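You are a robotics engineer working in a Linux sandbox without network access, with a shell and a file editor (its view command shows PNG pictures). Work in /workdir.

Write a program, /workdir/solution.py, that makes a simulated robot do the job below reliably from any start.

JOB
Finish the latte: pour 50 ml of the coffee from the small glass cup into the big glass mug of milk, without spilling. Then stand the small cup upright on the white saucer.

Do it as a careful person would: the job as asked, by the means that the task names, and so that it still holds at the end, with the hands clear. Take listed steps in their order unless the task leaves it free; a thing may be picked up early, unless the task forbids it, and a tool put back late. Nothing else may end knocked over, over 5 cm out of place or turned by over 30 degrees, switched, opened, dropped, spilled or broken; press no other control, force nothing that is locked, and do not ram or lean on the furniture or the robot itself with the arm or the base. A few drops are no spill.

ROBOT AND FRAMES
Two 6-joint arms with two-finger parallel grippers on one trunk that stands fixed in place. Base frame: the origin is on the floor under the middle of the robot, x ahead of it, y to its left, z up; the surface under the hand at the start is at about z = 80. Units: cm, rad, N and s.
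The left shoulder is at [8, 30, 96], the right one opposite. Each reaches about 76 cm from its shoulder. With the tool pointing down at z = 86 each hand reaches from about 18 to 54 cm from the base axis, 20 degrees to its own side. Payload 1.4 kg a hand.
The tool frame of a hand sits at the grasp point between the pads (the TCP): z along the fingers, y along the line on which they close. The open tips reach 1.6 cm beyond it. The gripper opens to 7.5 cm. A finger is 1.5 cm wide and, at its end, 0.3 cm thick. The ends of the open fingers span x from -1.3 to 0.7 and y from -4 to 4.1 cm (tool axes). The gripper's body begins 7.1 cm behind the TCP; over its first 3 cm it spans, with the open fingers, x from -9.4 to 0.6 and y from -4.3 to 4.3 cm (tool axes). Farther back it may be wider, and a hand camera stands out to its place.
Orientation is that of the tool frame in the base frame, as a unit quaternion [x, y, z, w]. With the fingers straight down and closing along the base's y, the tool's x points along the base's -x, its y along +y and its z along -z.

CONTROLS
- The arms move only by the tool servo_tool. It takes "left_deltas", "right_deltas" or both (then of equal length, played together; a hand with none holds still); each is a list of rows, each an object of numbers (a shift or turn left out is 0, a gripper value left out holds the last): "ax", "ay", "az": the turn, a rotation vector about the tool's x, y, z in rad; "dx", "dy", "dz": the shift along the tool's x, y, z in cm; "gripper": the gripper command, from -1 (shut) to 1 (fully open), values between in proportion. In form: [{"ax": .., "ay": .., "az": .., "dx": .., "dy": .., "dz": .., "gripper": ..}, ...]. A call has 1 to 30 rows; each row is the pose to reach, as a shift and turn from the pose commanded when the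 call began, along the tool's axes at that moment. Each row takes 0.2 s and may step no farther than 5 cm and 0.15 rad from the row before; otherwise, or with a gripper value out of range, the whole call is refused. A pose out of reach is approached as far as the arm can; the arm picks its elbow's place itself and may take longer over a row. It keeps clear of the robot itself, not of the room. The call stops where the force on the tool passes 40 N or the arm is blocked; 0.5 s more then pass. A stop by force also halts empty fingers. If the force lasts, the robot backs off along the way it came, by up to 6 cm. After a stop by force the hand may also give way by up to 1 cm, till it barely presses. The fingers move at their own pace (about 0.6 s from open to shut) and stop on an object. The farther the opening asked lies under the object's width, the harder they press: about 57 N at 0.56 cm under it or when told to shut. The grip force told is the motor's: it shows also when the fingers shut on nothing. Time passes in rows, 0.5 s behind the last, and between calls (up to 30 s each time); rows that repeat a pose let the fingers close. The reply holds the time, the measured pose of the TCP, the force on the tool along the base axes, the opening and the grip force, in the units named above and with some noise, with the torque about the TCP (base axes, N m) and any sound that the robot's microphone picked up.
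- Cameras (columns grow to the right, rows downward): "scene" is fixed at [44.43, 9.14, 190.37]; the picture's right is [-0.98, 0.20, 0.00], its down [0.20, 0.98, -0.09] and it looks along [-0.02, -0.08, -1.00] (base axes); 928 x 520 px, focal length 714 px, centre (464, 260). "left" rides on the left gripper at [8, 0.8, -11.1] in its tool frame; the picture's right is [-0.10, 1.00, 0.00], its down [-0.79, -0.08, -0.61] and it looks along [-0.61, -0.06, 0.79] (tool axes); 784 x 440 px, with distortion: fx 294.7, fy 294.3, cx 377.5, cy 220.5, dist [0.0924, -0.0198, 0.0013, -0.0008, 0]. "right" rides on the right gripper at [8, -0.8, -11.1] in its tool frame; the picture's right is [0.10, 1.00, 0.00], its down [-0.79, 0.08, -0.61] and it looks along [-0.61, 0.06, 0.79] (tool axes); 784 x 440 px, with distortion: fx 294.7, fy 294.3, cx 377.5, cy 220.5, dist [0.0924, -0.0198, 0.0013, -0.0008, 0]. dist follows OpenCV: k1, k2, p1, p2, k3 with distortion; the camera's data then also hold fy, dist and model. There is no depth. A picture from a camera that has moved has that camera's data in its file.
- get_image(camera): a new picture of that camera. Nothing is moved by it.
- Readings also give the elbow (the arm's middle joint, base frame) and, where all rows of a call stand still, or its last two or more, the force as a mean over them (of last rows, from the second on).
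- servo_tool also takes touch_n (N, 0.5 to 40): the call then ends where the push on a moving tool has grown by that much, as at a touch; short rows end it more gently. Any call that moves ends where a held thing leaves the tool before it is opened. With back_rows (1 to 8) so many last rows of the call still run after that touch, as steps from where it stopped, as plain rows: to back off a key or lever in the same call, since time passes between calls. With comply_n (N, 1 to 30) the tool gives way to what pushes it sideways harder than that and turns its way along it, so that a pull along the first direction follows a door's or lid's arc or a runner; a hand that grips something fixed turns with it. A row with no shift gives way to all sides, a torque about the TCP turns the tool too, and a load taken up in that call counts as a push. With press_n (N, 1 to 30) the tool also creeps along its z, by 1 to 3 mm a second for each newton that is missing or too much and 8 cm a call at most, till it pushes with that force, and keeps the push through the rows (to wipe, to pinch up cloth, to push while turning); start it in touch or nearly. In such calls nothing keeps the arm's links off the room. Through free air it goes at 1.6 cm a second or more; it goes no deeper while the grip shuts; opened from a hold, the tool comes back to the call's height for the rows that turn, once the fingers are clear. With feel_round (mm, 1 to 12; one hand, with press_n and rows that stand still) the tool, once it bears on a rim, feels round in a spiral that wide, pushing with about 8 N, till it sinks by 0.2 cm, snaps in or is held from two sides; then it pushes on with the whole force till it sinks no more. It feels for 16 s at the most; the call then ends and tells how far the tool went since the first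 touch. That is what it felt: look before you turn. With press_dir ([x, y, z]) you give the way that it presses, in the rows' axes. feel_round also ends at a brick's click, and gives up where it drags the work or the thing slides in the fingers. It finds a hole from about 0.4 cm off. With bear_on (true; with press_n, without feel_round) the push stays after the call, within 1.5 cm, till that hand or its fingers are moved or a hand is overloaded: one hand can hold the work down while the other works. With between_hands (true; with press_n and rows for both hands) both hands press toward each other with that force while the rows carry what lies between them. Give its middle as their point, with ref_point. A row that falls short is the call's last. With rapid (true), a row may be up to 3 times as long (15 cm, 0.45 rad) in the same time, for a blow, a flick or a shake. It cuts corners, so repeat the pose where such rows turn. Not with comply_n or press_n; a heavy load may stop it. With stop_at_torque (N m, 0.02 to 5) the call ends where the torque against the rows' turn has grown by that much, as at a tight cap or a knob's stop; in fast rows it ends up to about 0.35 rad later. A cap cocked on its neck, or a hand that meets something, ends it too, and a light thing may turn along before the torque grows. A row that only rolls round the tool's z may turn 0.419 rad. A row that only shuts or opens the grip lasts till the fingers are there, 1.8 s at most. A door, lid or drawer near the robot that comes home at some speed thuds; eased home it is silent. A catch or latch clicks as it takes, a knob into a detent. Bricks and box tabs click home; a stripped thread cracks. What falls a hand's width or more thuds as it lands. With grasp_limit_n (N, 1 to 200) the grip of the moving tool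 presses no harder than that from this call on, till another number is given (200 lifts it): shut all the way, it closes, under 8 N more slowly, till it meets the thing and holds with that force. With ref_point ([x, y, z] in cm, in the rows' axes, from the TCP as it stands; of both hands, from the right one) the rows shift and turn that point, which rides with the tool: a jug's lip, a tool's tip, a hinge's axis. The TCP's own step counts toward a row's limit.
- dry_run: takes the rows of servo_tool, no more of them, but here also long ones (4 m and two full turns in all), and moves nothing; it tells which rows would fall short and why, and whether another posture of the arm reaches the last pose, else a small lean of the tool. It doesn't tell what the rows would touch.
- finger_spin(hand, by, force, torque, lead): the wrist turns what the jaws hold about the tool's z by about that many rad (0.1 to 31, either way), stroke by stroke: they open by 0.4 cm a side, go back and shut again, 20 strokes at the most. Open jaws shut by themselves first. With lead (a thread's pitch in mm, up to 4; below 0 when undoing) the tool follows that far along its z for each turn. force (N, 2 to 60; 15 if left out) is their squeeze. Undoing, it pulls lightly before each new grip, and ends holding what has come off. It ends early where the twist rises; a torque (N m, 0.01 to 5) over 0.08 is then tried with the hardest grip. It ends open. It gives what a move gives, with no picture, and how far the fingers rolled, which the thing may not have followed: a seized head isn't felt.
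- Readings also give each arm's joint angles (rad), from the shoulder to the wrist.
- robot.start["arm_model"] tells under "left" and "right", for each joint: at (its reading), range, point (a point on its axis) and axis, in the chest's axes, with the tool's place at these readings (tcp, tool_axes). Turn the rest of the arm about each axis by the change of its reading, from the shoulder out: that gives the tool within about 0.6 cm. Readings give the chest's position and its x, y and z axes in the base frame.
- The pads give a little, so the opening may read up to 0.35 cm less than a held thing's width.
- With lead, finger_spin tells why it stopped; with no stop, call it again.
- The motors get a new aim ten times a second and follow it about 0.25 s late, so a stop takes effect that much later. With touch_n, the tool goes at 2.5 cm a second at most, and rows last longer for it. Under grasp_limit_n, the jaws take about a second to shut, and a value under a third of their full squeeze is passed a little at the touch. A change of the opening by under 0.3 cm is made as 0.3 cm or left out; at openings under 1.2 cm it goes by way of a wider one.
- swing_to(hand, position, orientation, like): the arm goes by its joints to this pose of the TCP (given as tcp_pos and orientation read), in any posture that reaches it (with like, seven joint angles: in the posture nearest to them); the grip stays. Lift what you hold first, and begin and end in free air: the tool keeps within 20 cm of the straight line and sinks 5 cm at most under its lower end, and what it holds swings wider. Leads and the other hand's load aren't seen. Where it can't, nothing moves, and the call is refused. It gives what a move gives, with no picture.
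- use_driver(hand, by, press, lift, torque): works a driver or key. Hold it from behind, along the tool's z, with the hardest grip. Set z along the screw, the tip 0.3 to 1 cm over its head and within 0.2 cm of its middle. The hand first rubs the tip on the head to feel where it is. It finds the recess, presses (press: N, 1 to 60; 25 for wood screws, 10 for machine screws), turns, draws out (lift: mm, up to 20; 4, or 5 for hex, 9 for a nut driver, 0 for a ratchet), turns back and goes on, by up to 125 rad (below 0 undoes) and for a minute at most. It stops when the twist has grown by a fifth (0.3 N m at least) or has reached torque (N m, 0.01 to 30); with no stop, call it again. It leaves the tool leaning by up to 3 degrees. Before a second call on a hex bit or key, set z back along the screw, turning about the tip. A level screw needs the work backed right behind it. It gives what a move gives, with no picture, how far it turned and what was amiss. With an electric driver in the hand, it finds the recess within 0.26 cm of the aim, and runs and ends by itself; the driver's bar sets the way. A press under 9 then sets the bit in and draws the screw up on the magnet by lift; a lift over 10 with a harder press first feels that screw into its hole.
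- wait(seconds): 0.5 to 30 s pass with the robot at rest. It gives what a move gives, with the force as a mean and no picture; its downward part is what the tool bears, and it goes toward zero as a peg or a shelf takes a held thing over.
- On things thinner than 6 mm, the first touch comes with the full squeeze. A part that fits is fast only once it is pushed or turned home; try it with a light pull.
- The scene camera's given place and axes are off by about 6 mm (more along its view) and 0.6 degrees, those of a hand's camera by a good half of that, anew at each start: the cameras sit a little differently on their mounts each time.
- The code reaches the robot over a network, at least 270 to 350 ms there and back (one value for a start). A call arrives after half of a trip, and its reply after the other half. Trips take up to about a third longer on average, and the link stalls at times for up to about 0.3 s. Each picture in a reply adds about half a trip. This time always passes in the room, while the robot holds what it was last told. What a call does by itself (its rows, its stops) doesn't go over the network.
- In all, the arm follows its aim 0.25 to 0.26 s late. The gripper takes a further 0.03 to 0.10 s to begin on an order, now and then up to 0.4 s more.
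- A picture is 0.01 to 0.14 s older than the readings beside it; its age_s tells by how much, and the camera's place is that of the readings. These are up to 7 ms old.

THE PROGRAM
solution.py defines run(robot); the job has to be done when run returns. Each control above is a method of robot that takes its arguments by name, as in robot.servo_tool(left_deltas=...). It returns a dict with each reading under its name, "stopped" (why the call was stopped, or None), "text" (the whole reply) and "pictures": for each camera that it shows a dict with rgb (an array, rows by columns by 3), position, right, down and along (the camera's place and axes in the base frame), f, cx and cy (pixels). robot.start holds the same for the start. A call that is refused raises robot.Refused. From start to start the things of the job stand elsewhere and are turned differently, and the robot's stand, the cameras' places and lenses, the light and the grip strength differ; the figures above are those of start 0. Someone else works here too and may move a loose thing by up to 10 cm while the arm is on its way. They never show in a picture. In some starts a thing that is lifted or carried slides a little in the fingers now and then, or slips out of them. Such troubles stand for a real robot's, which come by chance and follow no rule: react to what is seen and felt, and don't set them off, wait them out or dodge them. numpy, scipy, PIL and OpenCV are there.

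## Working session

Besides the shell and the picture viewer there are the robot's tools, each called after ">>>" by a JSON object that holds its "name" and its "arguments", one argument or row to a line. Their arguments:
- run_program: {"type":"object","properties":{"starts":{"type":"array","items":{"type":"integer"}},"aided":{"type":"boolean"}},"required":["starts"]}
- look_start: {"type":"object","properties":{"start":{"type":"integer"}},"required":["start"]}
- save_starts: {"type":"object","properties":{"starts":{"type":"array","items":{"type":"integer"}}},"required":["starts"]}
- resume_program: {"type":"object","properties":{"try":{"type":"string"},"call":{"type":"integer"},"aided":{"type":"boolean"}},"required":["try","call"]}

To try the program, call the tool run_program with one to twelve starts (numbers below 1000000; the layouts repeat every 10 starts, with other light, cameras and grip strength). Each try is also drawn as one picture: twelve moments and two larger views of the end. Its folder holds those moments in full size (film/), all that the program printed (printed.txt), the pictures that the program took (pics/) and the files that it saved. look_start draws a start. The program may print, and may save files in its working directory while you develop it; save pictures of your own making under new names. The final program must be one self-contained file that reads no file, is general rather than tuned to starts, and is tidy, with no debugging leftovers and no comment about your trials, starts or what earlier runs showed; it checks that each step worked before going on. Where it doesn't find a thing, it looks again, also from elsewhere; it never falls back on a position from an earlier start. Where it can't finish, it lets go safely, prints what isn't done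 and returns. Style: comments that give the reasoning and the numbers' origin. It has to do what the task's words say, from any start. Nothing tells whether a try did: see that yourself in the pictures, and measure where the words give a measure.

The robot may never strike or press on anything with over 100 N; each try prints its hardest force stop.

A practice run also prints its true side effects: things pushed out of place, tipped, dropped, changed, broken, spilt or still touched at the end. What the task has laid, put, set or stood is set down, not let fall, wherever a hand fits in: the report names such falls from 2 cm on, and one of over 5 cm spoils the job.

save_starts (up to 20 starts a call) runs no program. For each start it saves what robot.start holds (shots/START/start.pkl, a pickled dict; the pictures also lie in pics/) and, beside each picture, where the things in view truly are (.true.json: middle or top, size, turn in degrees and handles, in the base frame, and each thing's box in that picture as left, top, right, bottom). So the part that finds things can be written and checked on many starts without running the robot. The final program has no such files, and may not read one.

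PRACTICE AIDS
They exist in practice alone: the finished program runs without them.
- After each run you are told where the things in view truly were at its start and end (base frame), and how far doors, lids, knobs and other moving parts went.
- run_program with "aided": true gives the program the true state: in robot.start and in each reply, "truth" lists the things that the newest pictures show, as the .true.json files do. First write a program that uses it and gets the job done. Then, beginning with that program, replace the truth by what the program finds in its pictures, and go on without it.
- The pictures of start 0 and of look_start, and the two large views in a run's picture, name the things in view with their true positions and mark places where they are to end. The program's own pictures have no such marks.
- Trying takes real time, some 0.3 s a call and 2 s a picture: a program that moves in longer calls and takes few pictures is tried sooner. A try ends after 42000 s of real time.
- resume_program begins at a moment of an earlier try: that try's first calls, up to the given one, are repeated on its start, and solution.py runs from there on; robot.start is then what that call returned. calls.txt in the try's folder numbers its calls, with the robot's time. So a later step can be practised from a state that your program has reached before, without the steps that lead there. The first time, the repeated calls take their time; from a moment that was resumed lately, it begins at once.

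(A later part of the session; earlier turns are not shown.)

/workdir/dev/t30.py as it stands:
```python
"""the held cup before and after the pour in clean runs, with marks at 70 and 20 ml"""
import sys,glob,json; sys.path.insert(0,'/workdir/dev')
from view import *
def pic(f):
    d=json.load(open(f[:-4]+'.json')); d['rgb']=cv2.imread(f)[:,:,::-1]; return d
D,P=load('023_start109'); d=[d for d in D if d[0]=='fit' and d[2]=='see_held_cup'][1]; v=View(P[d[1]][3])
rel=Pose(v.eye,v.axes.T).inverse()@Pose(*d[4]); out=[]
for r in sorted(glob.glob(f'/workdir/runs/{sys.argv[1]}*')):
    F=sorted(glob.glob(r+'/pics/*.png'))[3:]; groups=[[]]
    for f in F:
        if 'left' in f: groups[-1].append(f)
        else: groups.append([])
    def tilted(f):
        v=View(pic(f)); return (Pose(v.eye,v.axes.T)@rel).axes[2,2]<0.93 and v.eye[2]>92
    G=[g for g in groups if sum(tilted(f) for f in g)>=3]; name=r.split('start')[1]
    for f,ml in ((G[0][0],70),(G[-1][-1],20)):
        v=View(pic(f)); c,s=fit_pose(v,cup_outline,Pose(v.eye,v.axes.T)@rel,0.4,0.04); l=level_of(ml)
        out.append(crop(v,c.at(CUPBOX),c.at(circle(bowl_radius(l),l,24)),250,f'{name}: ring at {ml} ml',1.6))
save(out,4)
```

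View /workdir/dev/c.png

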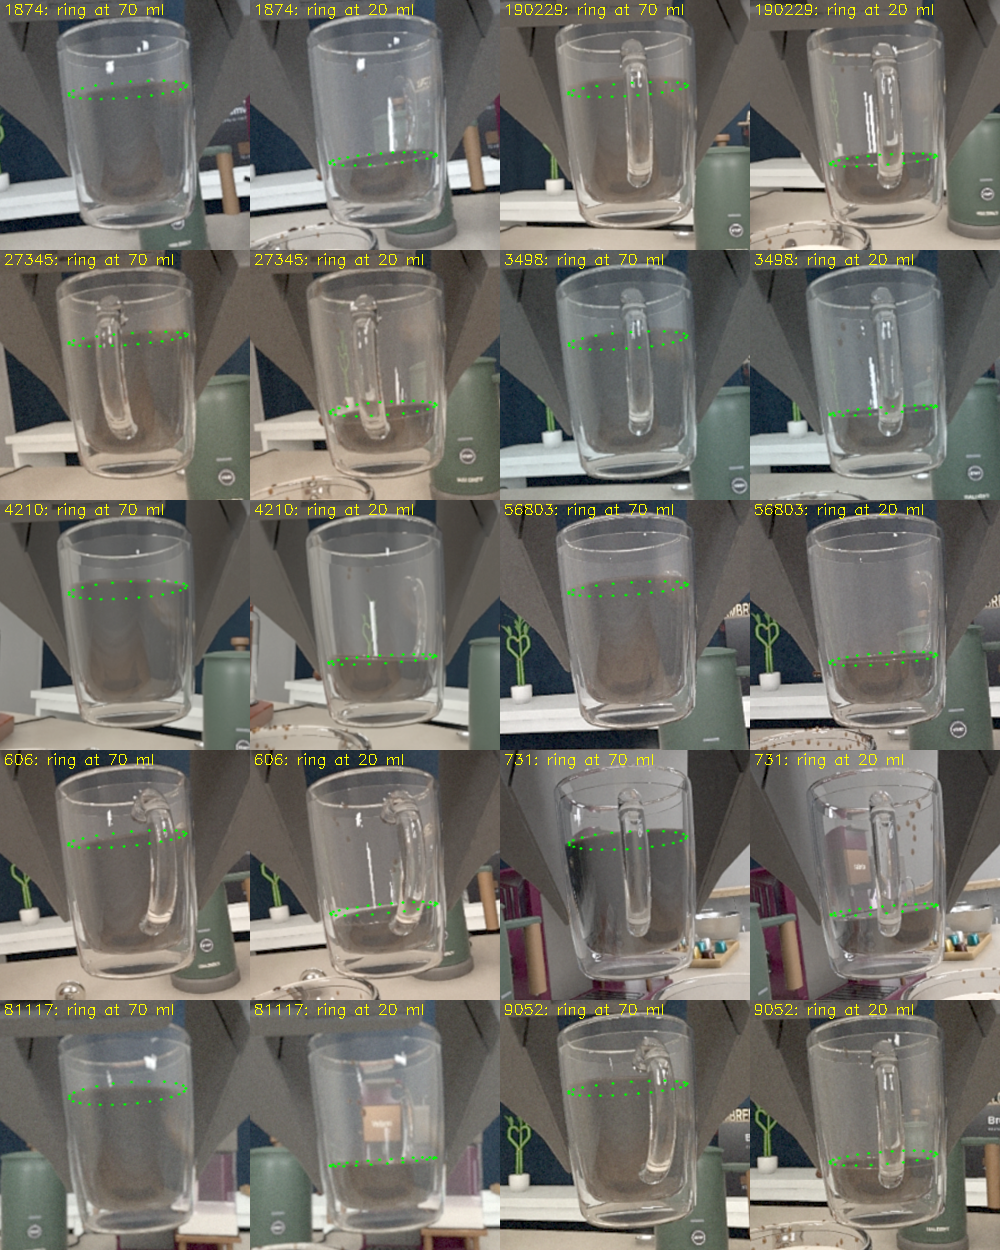

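>>> {"name": "run_program", "arguments": {
  "starts": [77120,50261,312,8843,640004,2215,93386,457,12988,7069],
  "aided": false
}}

```text
start 77120: the program ran to its end; ended at 272 s after 125 calls; force stops 0; side effects: none; picture: runs/026_start77120/film.png
truly, at the start (base frame, cm): small glass cup middle [45.3, 0.2, 83.8], turned -109.0 degrees; double-wall glass mug middle [58.7, 19.1, 85.2], turned 153.0 degrees; saucer middle [59.1, -19.7, 81.0], turned 74.0 degrees; used vanilla coffee capsule middle [61.7, 38.7, 81.4], turned -86.0 degrees; folding cup shelf middle [60.1, 52.9, 94.5], turned to 92.0 degrees (shut 0.0, open 92.0); steam machine drip tray middle [64.2, 48.3, 82.8], turned -55.0 degrees; steam wand middle [67.1, 45.8, 94.0], turned to 0.0 degrees (shut 0.0, open 72.0); cup size dial middle [63.2, 44.5, 106.3], turned to -50.0 degrees (shut -50.0, open 50.0); dark coffee capsule middle [78.3, -32.1, 81.8], turned -38.0 degrees; steam machine power switch middle [74.2, 48.2, 87.3], turned to 22.0 degrees (shut -22.0, open 22.0); decaf coffee capsule middle [77.4, -41.6, 81.8], turned 55.0 degrees; steam machine capsule lid middle [67.7, 50.8, 110.5], turned to -0.0 degrees (shut 0.0, open 100.0); milk thermometer middle [77.9, 29.0, 81.2], turned 103.0 degrees; dark coffee capsule middle [82.8, -32.5, 81.8], turned 62.0 degrees; mild coffee capsule middle [82.7, -36.9, 81.8], turned 104.0 degrees; wooden capsule tray middle [82.5, -39.5, 80.9], turned -93.0 degrees
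truly, at the end (base frame, cm): small glass cup middle [58.5, -20.0, 84.4], turned -154.0 degrees; double-wall glass mug middle [58.7, 19.1, 85.2], turned 153.0 degrees; saucer middle [59.1, -19.7, 81.0], turned 73.0 degrees; folding cup shelf middle [60.1, 52.9, 94.5], turned to 92.0 degrees (shut 0.0, open 92.0); cup size dial middle [63.2, 44.5, 106.3], turned to -50.0 degrees (shut -50.0, open 50.0); used vanilla coffee capsule middle [61.7, 38.7, 81.4], turned -86.0 degrees; steam wand middle [67.1, 45.8, 94.0], turned to 0.0 degrees (shut 0.0, open 72.0); steam machine drip tray middle [64.2, 48.3, 82.8], turned -55.0 degrees; steam machine capsule lid middle [67.7, 50.8, 110.5], turned to -0.0 degrees (shut 0.0, open 100.0); steam machine power switch middle [74.2, 48.2, 87.3], turned to 22.0 degrees (shut -22.0, open 22.0)
truly, parts that move: folding cup shelf turns from 0 (shut) to 92 (open) degrees: 92 at the start, 92 to 92 on the way, 92 at the end; steam wand turns from 0 (shut) to 72 (open) degrees: 0 at the start, 0 to 0 on the way, 0 at the end; cup size dial turns from -50 (shut) to 50 (open) degrees: -50 at the start, -50 to -50 on the way, -50 at the end; steam machine power switch turns from -22 (shut) to 22 (open) degrees: 22 at the start, 22 to 22 on the way, 22 at the end; steam machine capsule lid turns from 0 (shut) to 100 (open) degrees: -0 at the start, -0 to -0 on the way, -0 at the end; milk spout turns from 0 (shut) to 75 (open) degrees: 0 at the start, 0 to 0 on the way, 0 at the end; frother button slides from 0 (shut) to 2 (open) mm: -0 at the start, -0 to -0 on the way, -0 at the end; froth dial turns from -60 (shut) to 60 (open) degrees: 60 at the start, 60 to 60 on the way, 60 at the end
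29.5 ml poured, 41.5 ml left in the cup
48.2 ml poured, 22.8 ml left in the cup

start 50261: the program ran to its end; ended at 258 s after 112 calls; force stops 0; side effects: none; picture: runs/026_start50261/film.png
truly, at the start (base frame, cm): small glass cup middle [36.3, -2.7, 83.8], turned 131.0 degrees; double-wall glass mug middle [58.8, 9.9, 85.2], turned -146.0 degrees; saucer middle [52.5, -28.6, 81.0], turned -7.0 degrees; used vanilla coffee capsule middle [56.7, 33.7, 81.4], turned -86.0 degrees; folding cup shelf middle [55.1, 47.9, 94.5], turned to 92.0 degrees (shut 0.0, open 92.0); steam machine drip tray middle [59.2, 43.3, 82.8], turned -55.0 degrees; steam wand middle [62.1, 40.8, 94.0], turned to 0.0 degrees (shut 0.0, open 72.0); steam machine brew button middle [58.8, 39.7, 103.1], slid to -0.0 (shut 0.0, open 0.2); cup size dial middle [58.2, 39.5, 106.3], turned to -50.0 degrees (shut -50.0, open 50.0); dark coffee capsule middle [73.3, -37.1, 81.8], turned -38.0 degrees; steam machine capsule lid middle [62.7, 45.8, 110.5], turned to -0.0 degrees (shut 0.0, open 100.0); decaf coffee capsule middle [72.4, -46.6, 81.8], turned 55.0 degrees; milk thermometer middle [72.9, 24.0, 81.2], turned 103.0 degrees; steam espresso machine middle [71.4, 51.8, 95.6], turned -55.0 degrees; dark coffee capsule middle [77.8, -37.5, 81.8], turned 62.0 degrees; mild coffee capsule middle [77.7, -41.9, 81.8], turned 104.0 degrees
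truly, at the end (base frame, cm): small glass cup middle [53.0, -27.4, 84.4], turned 64.0 degrees; double-wall glass mug middle [58.8, 9.9, 85.2], turned -146.0 degrees; saucer middle [52.5, -28.6, 81.0], turned -7.0 degrees; cup size dial middle [58.2, 39.5, 106.3], turned to -50.0 degrees (shut -50.0, open 50.0); steam machine brew button middle [58.8, 39.7, 103.1], slid to -0.0 (shut 0.0, open 0.2); steam wand middle [62.1, 40.8, 94.0], turned to 0.0 degrees (shut 0.0, open 72.0); used vanilla coffee capsule middle [56.7, 33.7, 81.4], turned -86.0 degrees; steam machine drip tray middle [59.2, 43.3, 82.8], turned -55.0 degrees; steam machine capsule lid middle [62.7, 45.8, 110.5], turned to -0.0 degrees (shut 0.0, open 100.0); steam espresso machine middle [71.4, 51.8, 95.6], turned -55.0 degrees; decaf coffee capsule middle [72.4, -46.6, 81.8], turned 55.0 degrees
truly, parts that move: folding cup shelf turns from 0 (shut) to 92 (open) degrees: 92 at the start, 92 to 92 on the way, 92 at the end; steam wand turns from 0 (shut) to 72 (open) degrees: 0 at the start, 0 to 0 on the way, 0 at the end; steam machine brew button slides from 0 (shut) to 2 (open) mm: -0 at the start, -0 to -0 on the way, -0 at the end; cup size dial turns from -50 (shut) to 50 (open) degrees: -50 at the start, -50 to -50 on the way, -50 at the end; steam machine capsule lid turns from 0 (shut) to 100 (open) degrees: -0 at the start, -0 to -0 on the way, -0 at the end; froth dial turns from -60 (shut) to 60 (open) degrees: 60 at the start, 60 to 60 on the way, 60 at the end; milk spout turns from 0 (shut) to 75 (open) degrees: 0 at the start, 0 to 0 on the way, 0 at the end; frother button slides from 0 (shut) to 2 (open) mm: -0 at the start, -0 to -0 on the way, -0 at the end
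30.6 ml poured, 39.7 ml left in the cup
50.5 ml poured, 19.7 ml left in the cup

start 312: the program ran to its end; ended at 260 s after 123 calls; force stops 0; side effects: none; picture: runs/026_start312/film.png
truly, at the start (base frame, cm): small glass cup middle [37.7, 7.2, 83.8], turned 178.0 degrees; double-wall glass mug middle [55.4, 17.2, 85.2], turned -173.0 degrees; saucer middle [51.8, -20.6, 81.0], turned -7.0 degrees; used vanilla coffee capsule middle [56.7, 38.7, 81.4], turned -86.0 degrees; steam machine drip tray middle [59.2, 48.3, 82.8], turned -55.0 degrees; steam wand middle [62.1, 45.8, 94.0], turned to 0.0 degrees (shut 0.0, open 72.0); folding cup shelf middle [55.1, 52.9, 94.5], turned to 92.0 degrees (shut 0.0, open 92.0); steam machine brew button middle [58.8, 44.7, 103.1], slid to -0.0 (shut 0.0, open 0.2); cup size dial middle [58.2, 44.5, 106.3], turned to -50.0 degrees (shut -50.0, open 50.0); dark coffee capsule middle [73.3, -32.1, 81.8], turned -38.0 degrees; steam machine power switch middle [69.2, 48.2, 87.3], turned to 22.0 degrees (shut -22.0, open 22.0); decaf coffee capsule middle [72.4, -41.6, 81.8], turned 55.0 degrees; steam machine capsule lid middle [62.7, 50.8, 110.5], turned to -0.0 degrees (shut 0.0, open 100.0); milk thermometer middle [72.9, 29.0, 81.2], turned 103.0 degrees; dark coffee capsule middle [77.8, -32.5, 81.8], turned 62.0 degrees; mild coffee capsule middle [77.7, -36.9, 81.8], turned 104.0 degrees
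truly, at the end (base frame, cm): small glass cup middle [52.8, -19.3, 84.4], turned 58.0 degrees; double-wall glass mug middle [55.4, 17.2, 85.2], turned -172.0 degrees; saucer middle [51.8, -20.6, 81.0], turned -7.0 degrees; cup size dial middle [58.2, 44.5, 106.3], turned to -50.0 degrees (shut -50.0, open 50.0); folding cup shelf middle [55.1, 52.9, 94.5], turned to 92.0 degrees (shut 0.0, open 92.0); steam machine brew button middle [58.8, 44.7, 103.1], slid to -0.0 (shut 0.0, open 0.2); used vanilla coffee capsule middle [56.7, 38.7, 81.4], turned -86.0 degrees; steam wand middle [62.1, 45.8, 94.0], turned to 0.0 degrees (shut 0.0, open 72.0); steam machine drip tray middle [59.2, 48.3, 82.8], turned -55.0 degrees; steam machine capsule lid middle [62.7, 50.8, 110.5], turned to -0.0 degrees (shut 0.0, open 100.0); steam machine power switch middle [69.2, 48.2, 87.3], turned to 22.0 degrees (shut -22.0, open 22.0); steam espresso machine middle [71.4, 56.8, 95.6], turned -55.0 degrees; decaf coffee capsule middle [72.4, -41.6, 81.8], turned 55.0 degrees
truly, parts that move: steam wand turns from 0 (shut) to 72 (open) degrees: 0 at the start, 0 to 0 on the way, 0 at the end; folding cup shelf turns from 0 (shut) to 92 (open) degrees: 92 at the start, 92 to 92 on the way, 92 at the end; steam machine brew button slides from 0 (shut) to 2 (open) mm: -0 at the start, -0 to -0 on the way, -0 at the end; cup size dial turns from -50 (shut) to 50 (open) degrees: -50 at the start, -50 to -50 on the way, -50 at the end; steam machine power switch turns from -22 (shut) to 22 (open) degrees: 22 at the start, 22 to 22 on the way, 22 at the end; steam machine capsule lid turns from 0 (shut) to 100 (open) degrees: -0 at the start, -0 to -0 on the way, -0 at the end; milk spout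 turns from 0 (shut) to 75 (open) degrees: 0 at the start, 0 to 0 on the way, 0 at the end; frother button slides from 0 (shut) to 2 (open) mm: -0 at the start, -0 to -0 on the way, -0 at the end
31.0 ml poured, 39.7 ml left in the cup
50.6 ml poured, 20.2 ml left in the cup

start 8843: the program ran to its end; ended at 156 s after 67 calls; force stops 0; side effects: none; picture: runs/026_start8843/film.png
truly, at the start (base frame, cm): small glass cup middle [44.1, 7.6, 83.8], turned -128.0 degrees; double-wall glass mug middle [57.3, 19.2, 85.2], turned -179.0 degrees; saucer middle [44.5, -20.4, 81.0], turned 152.0 degrees; steam wand middle [57.1, 45.8, 94.0], turned to 0.0 degrees (shut 0.0, open 72.0); steam machine drip tray middle [54.2, 48.3, 82.8], turned -55.0 degrees; steam machine brew button middle [53.8, 44.7, 103.1], slid to -0.0 (shut 0.0, open 0.2); folding cup shelf middle [50.1, 52.9, 94.5], turned to 92.0 degrees (shut 0.0, open 92.0); cup size dial middle [53.2, 44.5, 106.3], turned to -50.0 degrees (shut -50.0, open 50.0); dark coffee capsule middle [68.3, -32.1, 81.8], turned -38.0 degrees; steam machine power switch middle [64.2, 48.2, 87.3], turned to 22.0 degrees (shut -22.0, open 22.0); decaf coffee capsule middle [67.4, -41.6, 81.8], turned 55.0 degrees; milk thermometer middle [67.9, 29.0, 81.2], turned 103.0 degrees; dark coffee capsule middle [72.8, -32.5, 81.8], turned 62.0 degrees; mild coffee capsule middle [72.7, -36.9, 81.8], turned 104.0 degrees; wooden capsule tray middle [72.5, -39.5, 80.9], turned -93.0 degrees; steam machine capsule lid middle [57.7, 50.8, 110.5], turned to -0.0 degrees (shut 0.0, open 100.0)
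truly, at the end (base frame, cm): small glass cup middle [43.3, -19.8, 84.4], turned 150.0 degrees; double-wall glass mug middle [57.3, 19.2, 85.2], turned -179.0 degrees; saucer middle [44.5, -20.4, 81.0], turned 152.0 degrees; steam machine brew button middle [53.8, 44.7, 103.1], slid to -0.0 (shut 0.0, open 0.2); cup size dial middle [53.2, 44.5, 106.3], turned to -50.0 degrees (shut -50.0, open 50.0); folding cup shelf middle [50.1, 52.9, 94.5], turned to 92.0 degrees (shut 0.0, open 92.0); steam wand middle [57.1, 45.8, 94.0], turned to 0.0 degrees (shut 0.0, open 72.0); used vanilla coffee capsule middle [51.7, 38.7, 81.4], turned -86.0 degrees; steam machine drip tray middle [54.2, 48.3, 82.8], turned -55.0 degrees; steam machine capsule lid middle [57.7, 50.8, 110.5], turned to -0.0 degrees (shut 0.0, open 100.0); steam machine power switch middle [64.2, 48.2, 87.3], turned to 22.0 degrees (shut -22.0, open 22.0); steam espresso machine middle [66.4, 56.8, 95.6], turned -55.0 degrees; decaf coffee capsule middle [67.4, -41.6, 81.8], turned 55.0 degrees; dark coffee capsule middle [68.3, -32.1, 81.8], turned -38.0 degrees; decaf coffee capsule middle [72.3, -41.8, 81.8], turned -180.0 degrees; mild coffee capsule middle [72.7, -36.9, 81.8], turned 104.0 degrees
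truly, parts that move: steam wand turns from 0 (shut) to 72 (open) degrees: 0 at the start, 0 to 0 on the way, 0 at the end; steam machine brew button slides from 0 (shut) to 2 (open) mm: -0 at the start, -0 to -0 on the way, -0 at the end; folding cup shelf turns from 0 (shut) to 92 (open) degrees: 92 at the start, 92 to 92 on the way, 92 at the end; cup size dial turns from -50 (shut) to 50 (open) degrees: -50 at the start, -50 to -50 on the way, -50 at the end; steam machine power switch turns from -22 (shut) to 22 (open) degrees: 22 at the start, 22 to 22 on the way, 22 at the end; steam machine capsule lid turns from 0 (shut) to 100 (open) degrees: -0 at the start, -0 to -0 on the way, -0 at the end; milk spout turns from 0 (shut) to 75 (open) degrees: 0 at the start, 0 to 0 on the way, 0 at the end; froth dial turns from -60 (shut) to 60 (open) degrees: 60 at the start, 60 to 60 on the way, 60 at the end
26.4 ml poured, 44.6 ml left in the cup
50.3 ml poured, 20.7 ml left in the cup

start 640004: the program ran to its end; ended at 258 s after 119 calls; force stops 0; side effects: none; picture: runs/026_start640004/film.png
truly, at the start (base frame, cm): small glass cup middle [48.8, 1.1, 83.8], turned -46.0 degrees; double-wall glass mug middle [57.7, 14.6, 85.2], turned -100.0 degrees; saucer middle [51.9, -18.7, 81.0], turned -79.0 degrees; used vanilla coffee capsule middle [56.7, 38.7, 81.4], turned -86.0 degrees; steam machine drip tray middle [59.2, 48.3, 82.8], turned -55.0 degrees; steam wand middle [62.1, 45.8, 94.0], turned to 0.0 degrees (shut 0.0, open 72.0); steam machine brew button middle [58.8, 44.7, 103.1], slid to -0.0 (shut 0.0, open 0.2); folding cup shelf middle [55.1, 52.9, 94.5], turned to 92.0 degrees (shut 0.0, open 92.0); cup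 size dial middle [58.2, 44.5, 106.3], turned to -50.0 degrees (shut -50.0, open 50.0); dark coffee capsule middle [73.3, -32.1, 81.8], turned -38.0 degrees; steam machine power switch middle [69.2, 48.2, 87.3], turned to 22.0 degrees (shut -22.0, open 22.0); milk thermometer middle [72.9, 29.0, 81.2], turned 103.0 degrees; steam machine capsule lid middle [62.7, 50.8, 110.5], turned to -0.0 degrees (shut 0.0, open 100.0); dark coffee capsule middle [77.8, -32.5, 81.8], turned 62.0 degrees; mild coffee capsule middle [77.7, -36.9, 81.8], turned 104.0 degrees; wooden capsule tray middle [77.5, -39.5, 80.9], turned -93.0 degrees
truly, at the end (base frame, cm): small glass cup middle [51.3, -19.7, 84.4], turned -122.0 degrees; double-wall glass mug middle [57.7, 14.7, 85.2], turned -100.0 degrees; saucer middle [51.9, -18.7, 81.0], turned -79.0 degrees; folding cup shelf middle [55.1, 52.9, 94.5], turned to 92.0 degrees (shut 0.0, open 92.0); cup size dial middle [58.2, 44.5, 106.3], turned to -50.0 degrees (shut -50.0, open 50.0); steam machine brew button middle [58.8, 44.7, 103.1], slid to -0.0 (shut 0.0, open 0.2); used vanilla coffee capsule middle [56.7, 38.7, 81.4], turned -86.0 degrees; steam wand middle [62.1, 45.8, 94.0], turned to 0.0 degrees (shut 0.0, open 72.0); steam machine drip tray middle [59.2, 48.3, 82.8], turned -55.0 degrees; steam machine capsule lid middle [62.7, 50.8, 110.5], turned to -0.0 degrees (shut 0.0, open 100.0); steam machine power switch middle [69.2, 48.2, 87.3], turned to 22.0 degrees (shut -22.0, open 22.0); steam espresso machine middle [71.4, 56.8, 95.6], turned -55.0 degrees; decaf coffee capsule middle [72.4, -41.6, 81.8], turned 55.0 degrees
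truly, parts that move: steam wand turns from 0 (shut) to 72 (open) degrees: 0 at the start, 0 to 0 on the way, 0 at the end; steam machine brew button slides from 0 (shut) to 2 (open) mm: -0 at the start, -0 to -0 on the way, -0 at the end; folding cup shelf turns from 0 (shut) to 92 (open) degrees: 92 at the start, 92 to 92 on the way, 92 at the end; cup size dial turns from -50 (shut) to 50 (open) degrees: -50 at the start, -50 to -50 on the way, -50 at the end; steam machine power switch turns from -22 (shut) to 22 (open) degrees: 22 at the start, 22 to 22 on the way, 22 at the end; steam machine capsule lid turns from 0 (shut) to 100 (open) degrees: -0 at the start, -0 to -0 on the way, -0 at the end; milk spout turns from 0 (shut) to 75 (open) degrees: 0 at the start, 0 to 0 on the way, 0 at the end; frother button slides from 0 (shut) to 2 (open) mm: -0 at the start, -0 to -0 on the way, -0 at the end
29.7 ml poured, 38.6 ml left in the cup
49.9 ml poured, 18.5 ml left in the cup

start 2215: the program ran to its end; ended at 283 s after 126 calls; force stops 0; side effects: none; picture: runs/026_start2215/film.png
truly, at the start (base frame, cm): small glass cup middle [40.0, 6.7, 83.8], turned 70.0 degrees; double-wall glass mug middle [60.0, 14.7, 85.2], turned -96.0 degrees; saucer middle [49.8, -21.9, 81.0], turned 72.0 degrees; steam machine drip tray middle [59.2, 48.3, 82.8], turned -55.0 degrees; steam wand middle [62.1, 45.8, 94.0], turned to 0.0 degrees (shut 0.0, open 72.0); steam machine brew button middle [58.8, 44.7, 103.1], slid to -0.0 (shut 0.0, open 0.2); folding cup shelf middle [55.1, 52.9, 94.5], turned to 92.0 degrees (shut 0.0, open 92.0); cup size dial middle [58.2, 44.5, 106.3], turned to -50.0 degrees (shut -50.0, open 50.0);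 dark coffee capsule middle [73.3, -32.1, 81.8], turned -38.0 degrees; steam machine power switch middle [69.2, 48.2, 87.3], turned to 22.0 degrees (shut -22.0, open 22.0); decaf coffee capsule middle [72.4, -41.6, 81.8], turned 55.0 degrees; milk thermometer middle [72.9, 29.0, 81.2], turned 103.0 degrees; steam machine capsule lid middle [62.7, 50.8, 110.5], turned to -0.0 degrees (shut 0.0, open 100.0); dark coffee capsule middle [77.8, -32.5, 81.8], turned 62.0 degrees; mild coffee capsule middle [77.7, -36.9, 81.8], turned 104.0 degrees; wooden capsule tray middle [77.5, -39.5, 80.9], turned -93.0 degrees
truly, at the end (base frame, cm): small glass cup middle [50.6, -21.1, 84.4], turned 43.0 degrees; double-wall glass mug middle [60.0, 14.7, 85.2], turned -96.0 degrees; saucer middle [49.8, -21.9, 81.0], turned 72.0 degrees; folding cup shelf middle [55.1, 52.9, 94.5], turned to 92.0 degrees (shut 0.0, open 92.0); steam machine brew button middle [58.8, 44.7, 103.1], slid to -0.0 (shut 0.0, open 0.2); cup size dial middle [58.2, 44.5, 106.3], turned to -50.0 degrees (shut -50.0, open 50.0); used vanilla coffee capsule middle [56.7, 38.7, 81.4], turned -86.0 degrees; steam wand middle [62.1, 45.8, 94.0], turned to 0.0 degrees (shut 0.0, open 72.0); steam machine drip tray middle [59.2, 48.3, 82.8], turned -55.0 degrees; steam machine capsule lid middle [62.7, 50.8, 110.5], turned to -0.0 degrees (shut 0.0, open 100.0); steam machine power switch middle [69.2, 48.2, 87.3], turned to 22.0 degrees (shut -22.0, open 22.0); steam lever middle [67.1, 62.3, 103.0], turned to -0.0 degrees (shut 0.0, open 70.0); steam espresso machine middle [71.4, 56.8, 95.6], turned -55.0 degrees; decaf coffee capsule middle [72.4, -41.6, 81.8], turned 55.0 degrees
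truly, parts that move: steam wand turns from 0 (shut) to 72 (open) degrees: 0 at the start, 0 to 0 on the way, 0 at the end; steam machine brew button slides from 0 (shut) to 2 (open) mm: -0 at the start, -0 to -0 on the way, -0 at the end; folding cup shelf turns from 0 (shut) to 92 (open) degrees: 92 at the start, 92 to 92 on the way, 92 at the end; cup size dial turns from -50 (shut) to 50 (open) degrees: -50 at the start, -50 to -50 on the way, -50 at the end; steam machine power switch turns from -22 (shut) to 22 (open) degrees: 22 at the start, 22 to 22 on the way, 22 at the end; steam machine capsule lid turns from 0 (shut) to 100 (open) degrees: -0 at the start, -0 to -0 on the way, -0 at the end; steam lever turns from 0 (shut) to 70 (open) degrees: -0 at the start, -0 to -0 on the way, -0 at the end; milk spout turns from 0 (shut) to 75 (open) degrees: 0 at the start, 0 to 0 on the way, 0 at the end
28.8 ml poured, 40.0 ml left in the cup
49.7 ml poured, 19.1 ml left in the cup

start 93386: the program ran to its end; ended at 264 s after 114 calls; force stops 0; side effects: none; picture: runs/026_start93386/film.png
truly, at the start (base frame, cm): small glass cup middle [42.7, 10.4, 83.8], turned 118.0 degrees; double-wall glass mug middle [58.3, 20.1, 85.2], turned -59.0 degrees; saucer middle [58.8, -11.1, 81.0], turned -120.0 degrees; used vanilla coffee capsule middle [61.7, 43.7, 81.4], turned -86.0 degrees; steam machine drip tray middle [64.2, 53.3, 82.8], turned -55.0 degrees; steam machine brew button middle [63.8, 49.7, 103.1], slid to -0.0 (shut 0.0, open 0.2); steam wand middle [67.1, 50.8, 94.0], turned to 0.0 degrees (shut 0.0, open 72.0); folding cup shelf middle [60.1, 57.9, 94.5], turned to 92.0 degrees (shut 0.0, open 92.0); cup size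 dial middle [63.2, 49.5, 106.3], turned to -50.0 degrees (shut -50.0, open 50.0); decaf coffee capsule middle [77.4, -36.6, 81.8], turned 55.0 degrees; dark coffee capsule middle [78.3, -27.1, 81.8], turned -38.0 degrees; steam machine power switch middle [74.2, 53.2, 87.3], turned to 22.0 degrees (shut -22.0, open 22.0); milk thermometer middle [77.9, 34.0, 81.2], turned 103.0 degrees; mild coffee capsule middle [82.7, -31.9, 81.8], turned 104.0 degrees; decaf coffee capsule middle [82.3, -36.8, 81.8], turned -180.0 degrees; dark coffee capsule middle [82.8, -27.5, 81.8], turned 62.0 degrees
truly, at the end (base frame, cm): small glass cup middle [59.6, -9.8, 84.4], turned 54.0 degrees; double-wall glass mug middle [58.3, 20.1, 85.2], turned -59.0 degrees; saucer middle [58.8, -11.1, 81.0], turned -120.0 degrees; cup size dial middle [63.2, 49.5, 106.3], turned to -50.0 degrees (shut -50.0, open 50.0); steam machine brew button middle [63.8, 49.7, 103.1], slid to -0.0 (shut 0.0, open 0.2); folding cup shelf middle [60.1, 57.9, 94.5], turned to 92.0 degrees (shut 0.0, open 92.0); used vanilla coffee capsule middle [61.7, 43.7, 81.4], turned -86.0 degrees; steam wand middle [67.1, 50.8, 94.0], turned to 0.0 degrees (shut 0.0, open 72.0); steam machine drip tray middle [64.2, 53.3, 82.8], turned -55.0 degrees
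truly, parts that move: steam machine brew button slides from 0 (shut) to 2 (open) mm: -0 at the start, -0 to -0 on the way, -0 at the end; steam wand turns from 0 (shut) to 72 (open) degrees: 0 at the start, 0 to 0 on the way, 0 at the end; folding cup shelf turns from 0 (shut) to 92 (open) degrees: 92 at the start, 92 to 92 on the way, 92 at the end; cup size dial turns from -50 (shut) to 50 (open) degrees: -50 at the start, -50 to -50 on the way, -50 at the end; steam machine power switch turns from -22 (shut) to 22 (open) degrees: 22 at the start, 22 to 22 on the way, 22 at the end; milk spout turns from 0 (shut) to 75 (open) degrees: 0 at the start, 0 to 0 on the way, 0 at the end; frother button slides from 0 (shut) to 2 (open) mm: -0 at the start, -0 to -0 on the way, -0 at the end; froth dial turns from -60 (shut) to 60 (open) degrees: 60 at the start, 60 to 60 on the way, 60 at the end
28.6 ml poured, 39.4 ml left in the cup
49.6 ml poured, 18.4 ml left in the cup

start 457: the program ran to its end; ended at 271 s after 121 calls; force stops 0; side effects: none; picture: runs/026_start457/film.png
truly, at the start (base frame, cm): small glass cup middle [34.7, 5.9, 83.8], turned -121.0 degrees; double-wall glass mug middle [59.5, 3.9, 85.2], turned 120.0 degrees; saucer middle [57.5, -19.5, 81.0], turned 104.0 degrees; used vanilla coffee capsule middle [61.7, 38.7, 81.4], turned -86.0 degrees; steam machine drip tray middle [64.2, 48.3, 82.8], turned -55.0 degrees; folding cup shelf middle [60.1, 52.9, 94.5], turned to 92.0 degrees (shut 0.0, open 92.0); steam machine brew button middle [63.8, 44.7, 103.1], slid to -0.0 (shut 0.0, open 0.2); steam wand middle [67.1, 45.8, 94.0], turned to 0.0 degrees (shut 0.0, open 72.0); cup size dial middle [63.2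, 44.5, 106.3], turned to -50.0 degrees (shut -50.0, open 50.0); steam machine power switch middle [74.2, 48.2, 87.3], turned to 22.0 degrees (shut -22.0, open 22.0); dark coffee capsule middle [78.3, -32.1, 81.8], turned -38.0 degrees; decaf coffee capsule middle [77.4, -41.6, 81.8], turned 55.0 degrees; steam machine capsule lid middle [67.7, 50.8, 110.5], turned to -0.0 degrees (shut 0.0, open 100.0); milk thermometer middle [77.9, 29.0, 81.2], turned 103.0 degrees; dark coffee capsule middle [82.8, -32.5, 81.8], turned 62.0 degrees; mild coffee capsule middle [82.7, -36.9, 81.8], turned 104.0 degrees
truly, at the end (base frame, cm): small glass cup middle [56.7, -19.6, 84.4], turned -168.0 degrees; double-wall glass mug middle [59.5, 3.9, 85.2], turned 120.0 degrees; saucer middle [57.5, -19.5, 81.0], turned 104.0 degrees; folding cup shelf middle [60.1, 52.9, 94.5], turned to 92.0 degrees (shut 0.0, open 92.0); cup size dial middle [63.2, 44.5, 106.3], turned to -50.0 degrees (shut -50.0, open 50.0); steam machine brew button middle [63.8, 44.7, 103.1], slid to -0.0 (shut 0.0, open 0.2); used vanilla coffee capsule middle [61.7, 38.7, 81.4], turned -86.0 degrees; steam wand middle [67.1, 45.8, 94.0], turned to 0.0 degrees (shut 0.0, open 72.0); steam machine drip tray middle [64.2, 48.3, 82.8], turned -55.0 degrees; steam machine capsule lid middle [67.7, 50.8, 110.5], turned to -0.0 degrees (shut 0.0, open 100.0); steam machine power switch middle [74.2, 48.2, 87.3], turned to 22.0 degrees (shut -22.0, open 22.0)
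truly, parts that move: folding cup shelf turns from 0 (shut) to 92 (open) degrees: 92 at the start, 92 to 92 on the way, 92 at the end; steam machine brew button slides from 0 (shut) to 2 (open) mm: -0 at the start, -0 to -0 on the way, -0 at the end; steam wand turns from 0 (shut) to 72 (open) degrees: 0 at the start, 0 to 0 on the way, 0 at the end; cup size dial turns from -50 (shut) to 50 (open) degrees: -50 at the start, -50 to -50 on the way, -50 at the end; steam machine power switch turns from -22 (shut) to 22 (open) degrees: 22 at the start, 22 to 22 on the way, 22 at the end; steam machine capsule lid turns from 0 (shut) to 100 (open) degrees: -0 at the start, -0 to -0 on the way, -0 at the end; milk spout turns from 0 (shut) to 75 (open) degrees: 0 at the start, 0 to 0 on the way, 0 at the end; froth dial turns from -60 (shut) to 60 (open) degrees: 60 at the start, 60 to 60 on the way, 60 at the end
33.6 ml poured, 37.8 ml left in the cup
51.1 ml poured, 20.3 ml left in the cup

start 12988: the program ran to its end; ended at 156 s after 69 calls; force stops 0; side effects: none; picture: runs/026_start12988/film.png
truly, at the start (base frame, cm): small glass cup middle [34.1, 21.6, 83.8], turned 170.0 degrees; double-wall glass mug middle [52.0, 25.1, 85.2], turned 155.0 degrees; saucer middle [55.8, -12.1, 81.0], turned 15.0 degrees; used vanilla coffee capsule middle [51.7, 43.7, 81.4], turned -86.0 degrees; steam wand middle [57.1, 50.8, 94.0], turned to 0.0 degrees (shut 0.0, open 72.0); steam machine drip tray middle [54.2, 53.3, 82.8], turned -55.0 degrees; steam machine brew button middle [53.8, 49.7, 103.1], slid to -0.0 (shut 0.0, open 0.2); decaf coffee capsule middle [67.4, -36.6, 81.8], turned 55.0 degrees; cup size dial middle [53.2,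 49.5, 106.3], turned to -50.0 degrees (shut -50.0, open 50.0); dark coffee capsule middle [68.3, -27.1, 81.8], turned -38.0 degrees; folding cup shelf middle [50.1, 57.9, 94.5], turned to 92.0 degrees (shut 0.0, open 92.0); milk thermometer middle [67.9, 34.0, 81.2], turned 103.0 degrees; steam machine power switch middle [64.2, 53.2, 87.3], turned to 22.0 degrees (shut -22.0, open 22.0); mild coffee capsule middle [72.7, -31.9, 81.8], turned 104.0 degrees; decaf coffee capsule middle [72.3, -36.8, 81.8], turned -180.0 degrees; dark coffee capsule middle [72.8, -27.5, 81.8], turned 62.0 degrees
truly, at the end (base frame, cm): small glass cup middle [55.0, -11.4, 84.4], turned 140.0 degrees; double-wall glass mug middle [52.0, 25.1, 85.2], turned 156.0 degrees; saucer middle [55.8, -12.1, 81.0], turned 15.0 degrees; cup size dial middle [53.2, 49.5, 106.3], turned to -50.0 degrees (shut -50.0, open 50.0); steam machine brew button middle [53.8, 49.7, 103.1], slid to -0.0 (shut 0.0, open 0.2); folding cup shelf middle [50.1, 57.9, 94.5], turned to 92.0 degrees (shut 0.0, open 92.0); used vanilla coffee capsule middle [51.7, 43.7, 81.4], turned -86.0 degrees; steam wand middle [57.1, 50.8, 94.0], turned to 0.0 degrees (shut 0.0, open 72.0); steam machine drip tray middle [54.2, 53.3, 82.8], turned -55.0 degrees; steam machine capsule lid middle [57.7, 55.8, 110.5], turned to -0.0 degrees (shut 0.0, open 100.0); steam machine power switch middle [64.2, 53.2, 87.3], turned to 22.0 degrees (shut -22.0, open 22.0); decaf coffee capsule middle [67.4, -36.6, 81.8], turned 55.0 degrees; steam espresso machine middle [66.4, 61.8, 95.6], turned -55.0 degrees; steam lever middle [62.1, 67.3, 103.0], turned to -0.0 degrees (shut 0.0, open 70.0); dark coffee capsule middle [68.3,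 -27.1, 81.8], turned -38.0 degrees; milk thermometer middle [67.9, 34.0, 81.2], turned 103.0 degrees
truly, parts that move: steam wand turns from 0 (shut) to 72 (open) degrees: 0 at the start, 0 to 0 on the way, 0 at the end; steam machine brew button slides from 0 (shut) to 2 (open) mm: -0 at the start, -0 to -0 on the way, -0 at the end; cup size dial turns from -50 (shut) to 50 (open) degrees: -50 at the start, -50 to -50 on the way, -50 at the end; folding cup shelf turns from 0 (shut) to 92 (open) degrees: 92 at the start, 92 to 92 on the way, 92 at the end; steam machine power switch turns from -22 (shut) to 22 (open) degrees: 22 at the start, 22 to 22 on the way, 22 at the end; steam machine capsule lid turns from 0 (shut) to 100 (open) degrees: -0 at the start, -0 to -0 on the way, -0 at the end; steam lever turns from 0 (shut) to 70 (open) degrees: -0 at the start, -0 to -0 on the way, -0 at the end; frother button slides from 0 (shut) to 2 (open) mm: -0 at the start, -0 to -0 on the way, -0 at the end
32.3 ml poured, 38.0 ml left in the cup
50.6 ml poured, 19.7 ml left in the cup

start 7069: the program ran to its end; ended at 255 s after 114 calls; force stops 0; side effects: none; picture: runs/026_start7069/film.png
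truly, at the start (base frame, cm): small glass cup middle [42.0, 9.4, 83.8], turned 99.0 degrees; double-wall glass mug middle [58.1, 27.3, 85.2], turned 39.0 degrees; saucer middle [62.4, -14.9, 81.0], turned 20.0 degrees; used vanilla coffee capsule middle [61.7, 43.7, 81.4], turned -86.0 degrees; steam machine drip tray middle [64.2, 53.3, 82.8], turned -55.0 degrees; steam machine brew button middle [63.8, 49.7, 103.1], slid to -0.0 (shut 0.0, open 0.2); steam wand middle [67.1, 50.8, 94.0], turned to 0.0 degrees (shut 0.0, open 72.0); folding cup shelf middle [60.1, 57.9, 94.5], turned to 92.0 degrees (shut 0.0, open 92.0); cup size dial middle [63.2, 49.5, 106.3], turned to -50.0 degrees (shut -50.0, open 50.0); decaf coffee capsule middle [77.4, -36.6, 81.8], turned 55.0 degrees; dark coffee capsule middle [78.3, -27.1, 81.8], turned -38.0 degrees; steam machine power switch middle [74.2, 53.2, 87.3], turned to 22.0 degrees (shut -22.0, open 22.0); milk thermometer middle [77.9, 34.0, 81.2], turned 103.0 degrees; mild coffee capsule middle [82.7, -31.9, 81.8], turned 104.0 degrees; decaf coffee capsule middle [82.3, -36.8, 81.8], turned -180.0 degrees; steam machine capsule lid middle [67.7, 55.8, 110.5], turned to -0.0 degrees (shut 0.0, open 100.0)
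truly, at the end (base frame, cm): small glass cup middle [63.2, -13.9, 84.4], turned 43.0 degrees; double-wall glass mug middle [58.1, 27.3, 85.2], turned 39.0 degrees; saucer middle [62.4, -14.9, 81.0], turned 20.0 degrees; cup size dial middle [63.2, 49.5, 106.3], turned to -50.0 degrees (shut -50.0, open 50.0); steam machine brew button middle [63.8, 49.7, 103.1], slid to -0.0 (shut 0.0, open 0.2); folding cup shelf middle [60.1, 57.9, 94.5], turned to 92.0 degrees (shut 0.0, open 92.0); used vanilla coffee capsule middle [61.7, 43.7, 81.4], turned -86.0 degrees; steam wand middle [67.1, 50.8, 94.0], turned to 0.0 degrees (shut 0.0, open 72.0); steam machine drip tray middle [64.2, 53.3, 82.8], turned -55.0 degrees; steam machine capsule lid middle [67.7, 55.8, 110.5], turned to -0.0 degrees (shut 0.0, open 100.0)
truly, parts that move: steam machine brew button slides from 0 (shut) to 2 (open) mm: -0 at the start, -0 to -0 on the way, -0 at the end; steam wand turns from 0 (shut) to 72 (open) degrees: 0 at the start, 0 to 0 on the way, 0 at the end; folding cup shelf turns from 0 (shut) to 92 (open) degrees: 92 at the start, 92 to 92 on the way, 92 at the end; cup size dial turns from -50 (shut) to 50 (open) degrees: -50 at the start, -50 to -50 on the way, -50 at the end; steam machine power switch turns from -22 (shut) to 22 (open) degrees: 22 at the start, 22 to 22 on the way, 22 at the end; steam machine capsule lid turns from 0 (shut) to 100 (open) degrees: -0 at the start, -0 to -0 on the way, -0 at the end; milk spout turns from 0 (shut) to 75 (open) degrees: 0 at the start, 0 to 0 on the way, 0 at the end; froth dial turns from -60 (shut) to 60 (open) degrees: 60 at the start, 60 to 60 on the way, 60 at the end
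30.3 ml poured, 38.4 ml left in the cup
51.0 ml poured, 17.7 ml left in the cup
```

```bash
cd /workdir; md5sum solution.py; ls dev | head -80; cd dev && cmp core.py ../solution.py; python3 t29.py 026
```

```text
57a23b652d5f631b5261c119507001e7  solution.py
__pycache__
area.py
base.py
c.png
c1.png
core_022.py
core_023.py
crops.py
faults.py
kin.py
lev.py
m0.png
m1.png
m2.png
m3.png
mont.py
o1.txt
prof.py
reach.py
reach2.py
reach3.py
see.py
stain.py
sum.py
t1.py
t10.py
t11.py
t12.py
t13.py
t14.py
t15.py
t16.py
t17.py
t18.py
t19.py
t2.py
t20.py
t21.py
t22.pkl
t22.py
t23.py
t24.py
t25.py
t25_floor.pkl
t25_multi.pkl
t25_old.pkl
t26.py
t27.pkl
t27.py
t28.py
t29.py
t3.py
t30.py
t4.py
t5.py
t6.py
t7.py
t8.py
t9.py
tail.py
view.py
12988 stain 0.6 cm2 cup off the middle 0.3 cm
2215 stain 0.0 cm2 cup off the middle 0.4 cm
312 stain 0.6 cm2 cup off the middle 0.4 cm
457 stain 2.5 cm2 cup off the middle 0.4 cm
50261 stain 0.0 cm2 cup off the middle 0.4 cm
640004 stain 0.0 cm2 cup off the middle 0.0 cm
7069 stain 1.6 cm2 cup off the middle 0.4 cm
77120 stain 0.4 cm2 cup off the middle 0.3 cm
8843 stain 0.0 cm2 cup off the middle 0.3 cm
93386 stain 0.4 cm2 cup off the middle 0.0 cmcmp: core.py: No such file or directory
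```

```bash
cd /workdir; ls; md5sum solution.py core.py 2>&1; ls -la dev/c.png
```

```text
build.sh
core.py
dev
pics
runs
shots
solution.py
start0
57a23b652d5f631b5261c119507001e7  solution.py
57a23b652d5f631b5261c119507001e7  core.py
-rw-r--r-- 1 agent agent 2065504 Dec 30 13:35 dev/c.png
```

View /workdir/dev/c.png

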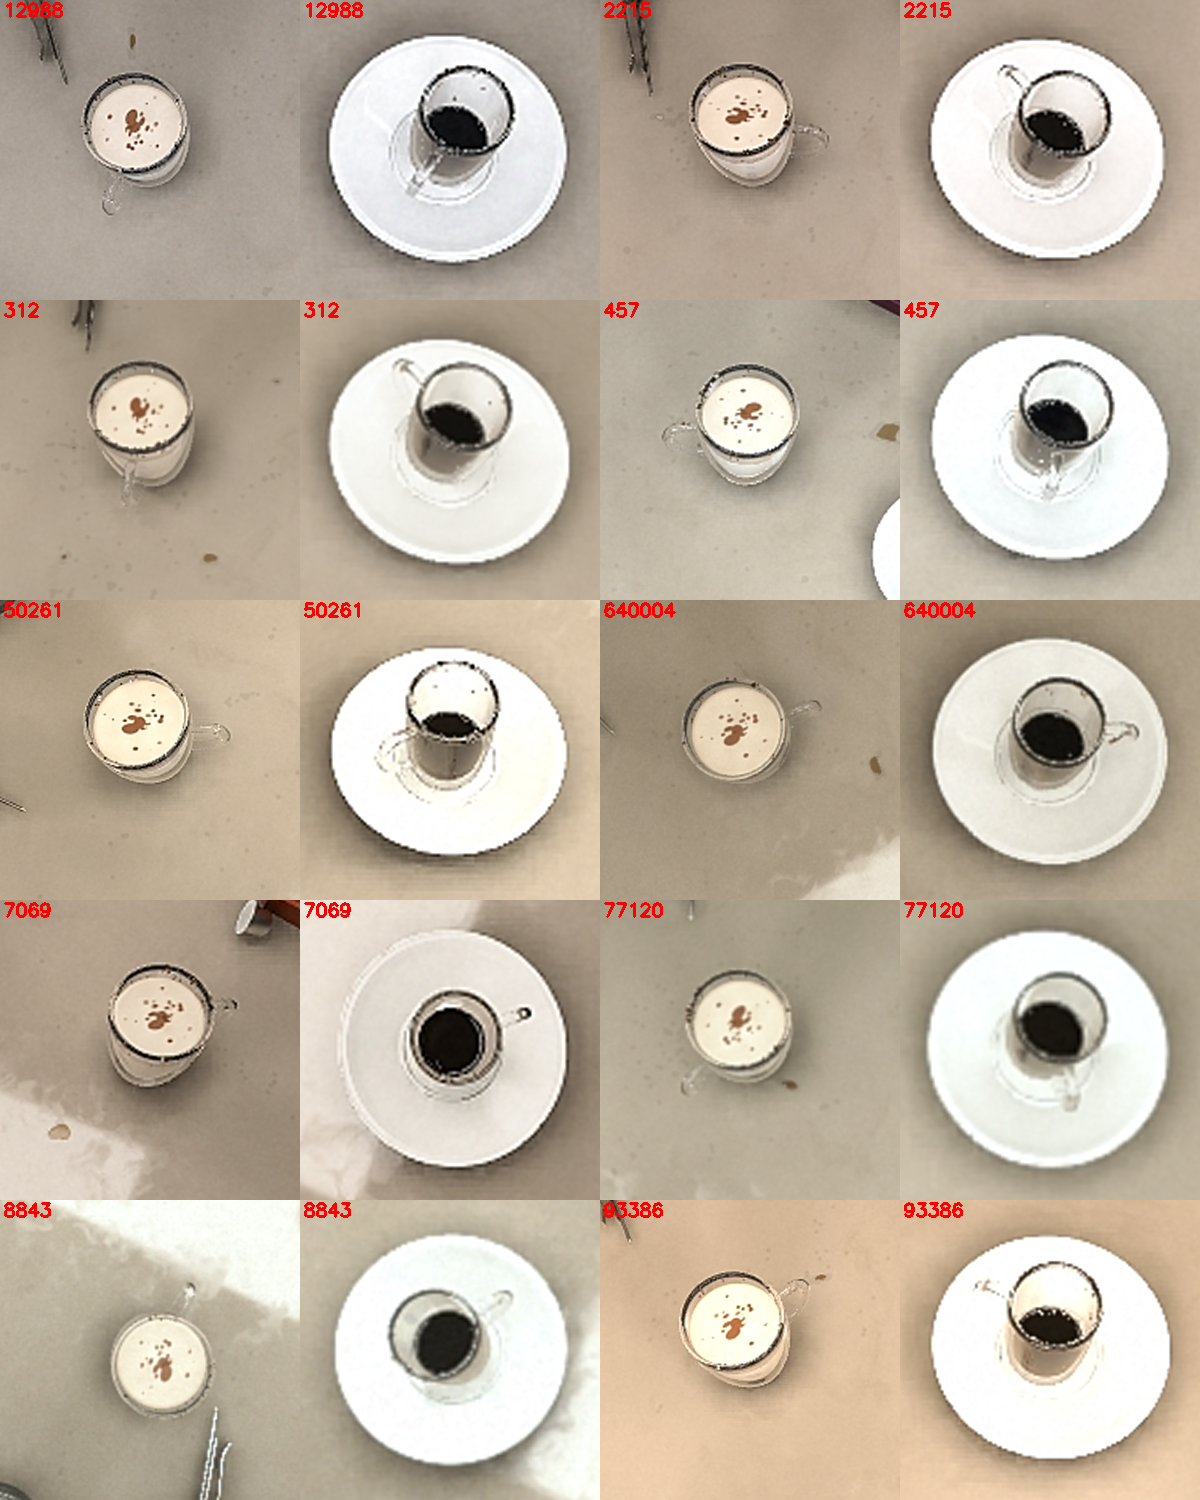

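```bash
cd /workdir/dev && python3 t30.py 026 && cp c.png lv026.png && python3 t29.py 025 && cp c.png st025.png; ls ../runs | tail -30
```

```text
1874 stain 0.0 cm2 cup off the middle 0.4 cm
190229 stain 0.2 cm2 cup off the middle 0.0 cm
27345 stain 0.0 cm2 cup off the middle 0.4 cm
3498 stain 0.8 cm2 cup off the middle 0.7 cm
4210 stain 0.8 cm2 cup off the middle 0.4 cm
56803 stain 5.4 cm2 cup off the middle 0.7 cm
606 stain 1.5 cm2 cup off the middle 0.3 cm
731 stain 0.4 cm2 cup off the middle 0.4 cm
81117 stain 0.6 cm2 cup off the middle 0.4 cm
9052 stain 0.0 cm2 cup off the middle 0.4 cm
022_start105
023_start100
023_start106
023_start107
023_start108
023_start109
023_start110
024_start2
024_start3
024_start8
025_start1874
025_start190229
025_start27345
025_start3498
025_start4210
025_start56803
025_start606
025_start731
025_start81117
025_start9052
026_start12988
026_start2215
026_start312
026_start457
026_start50261
026_start640004
026_start7069
026_start77120
026_start8843
026_start93386
```

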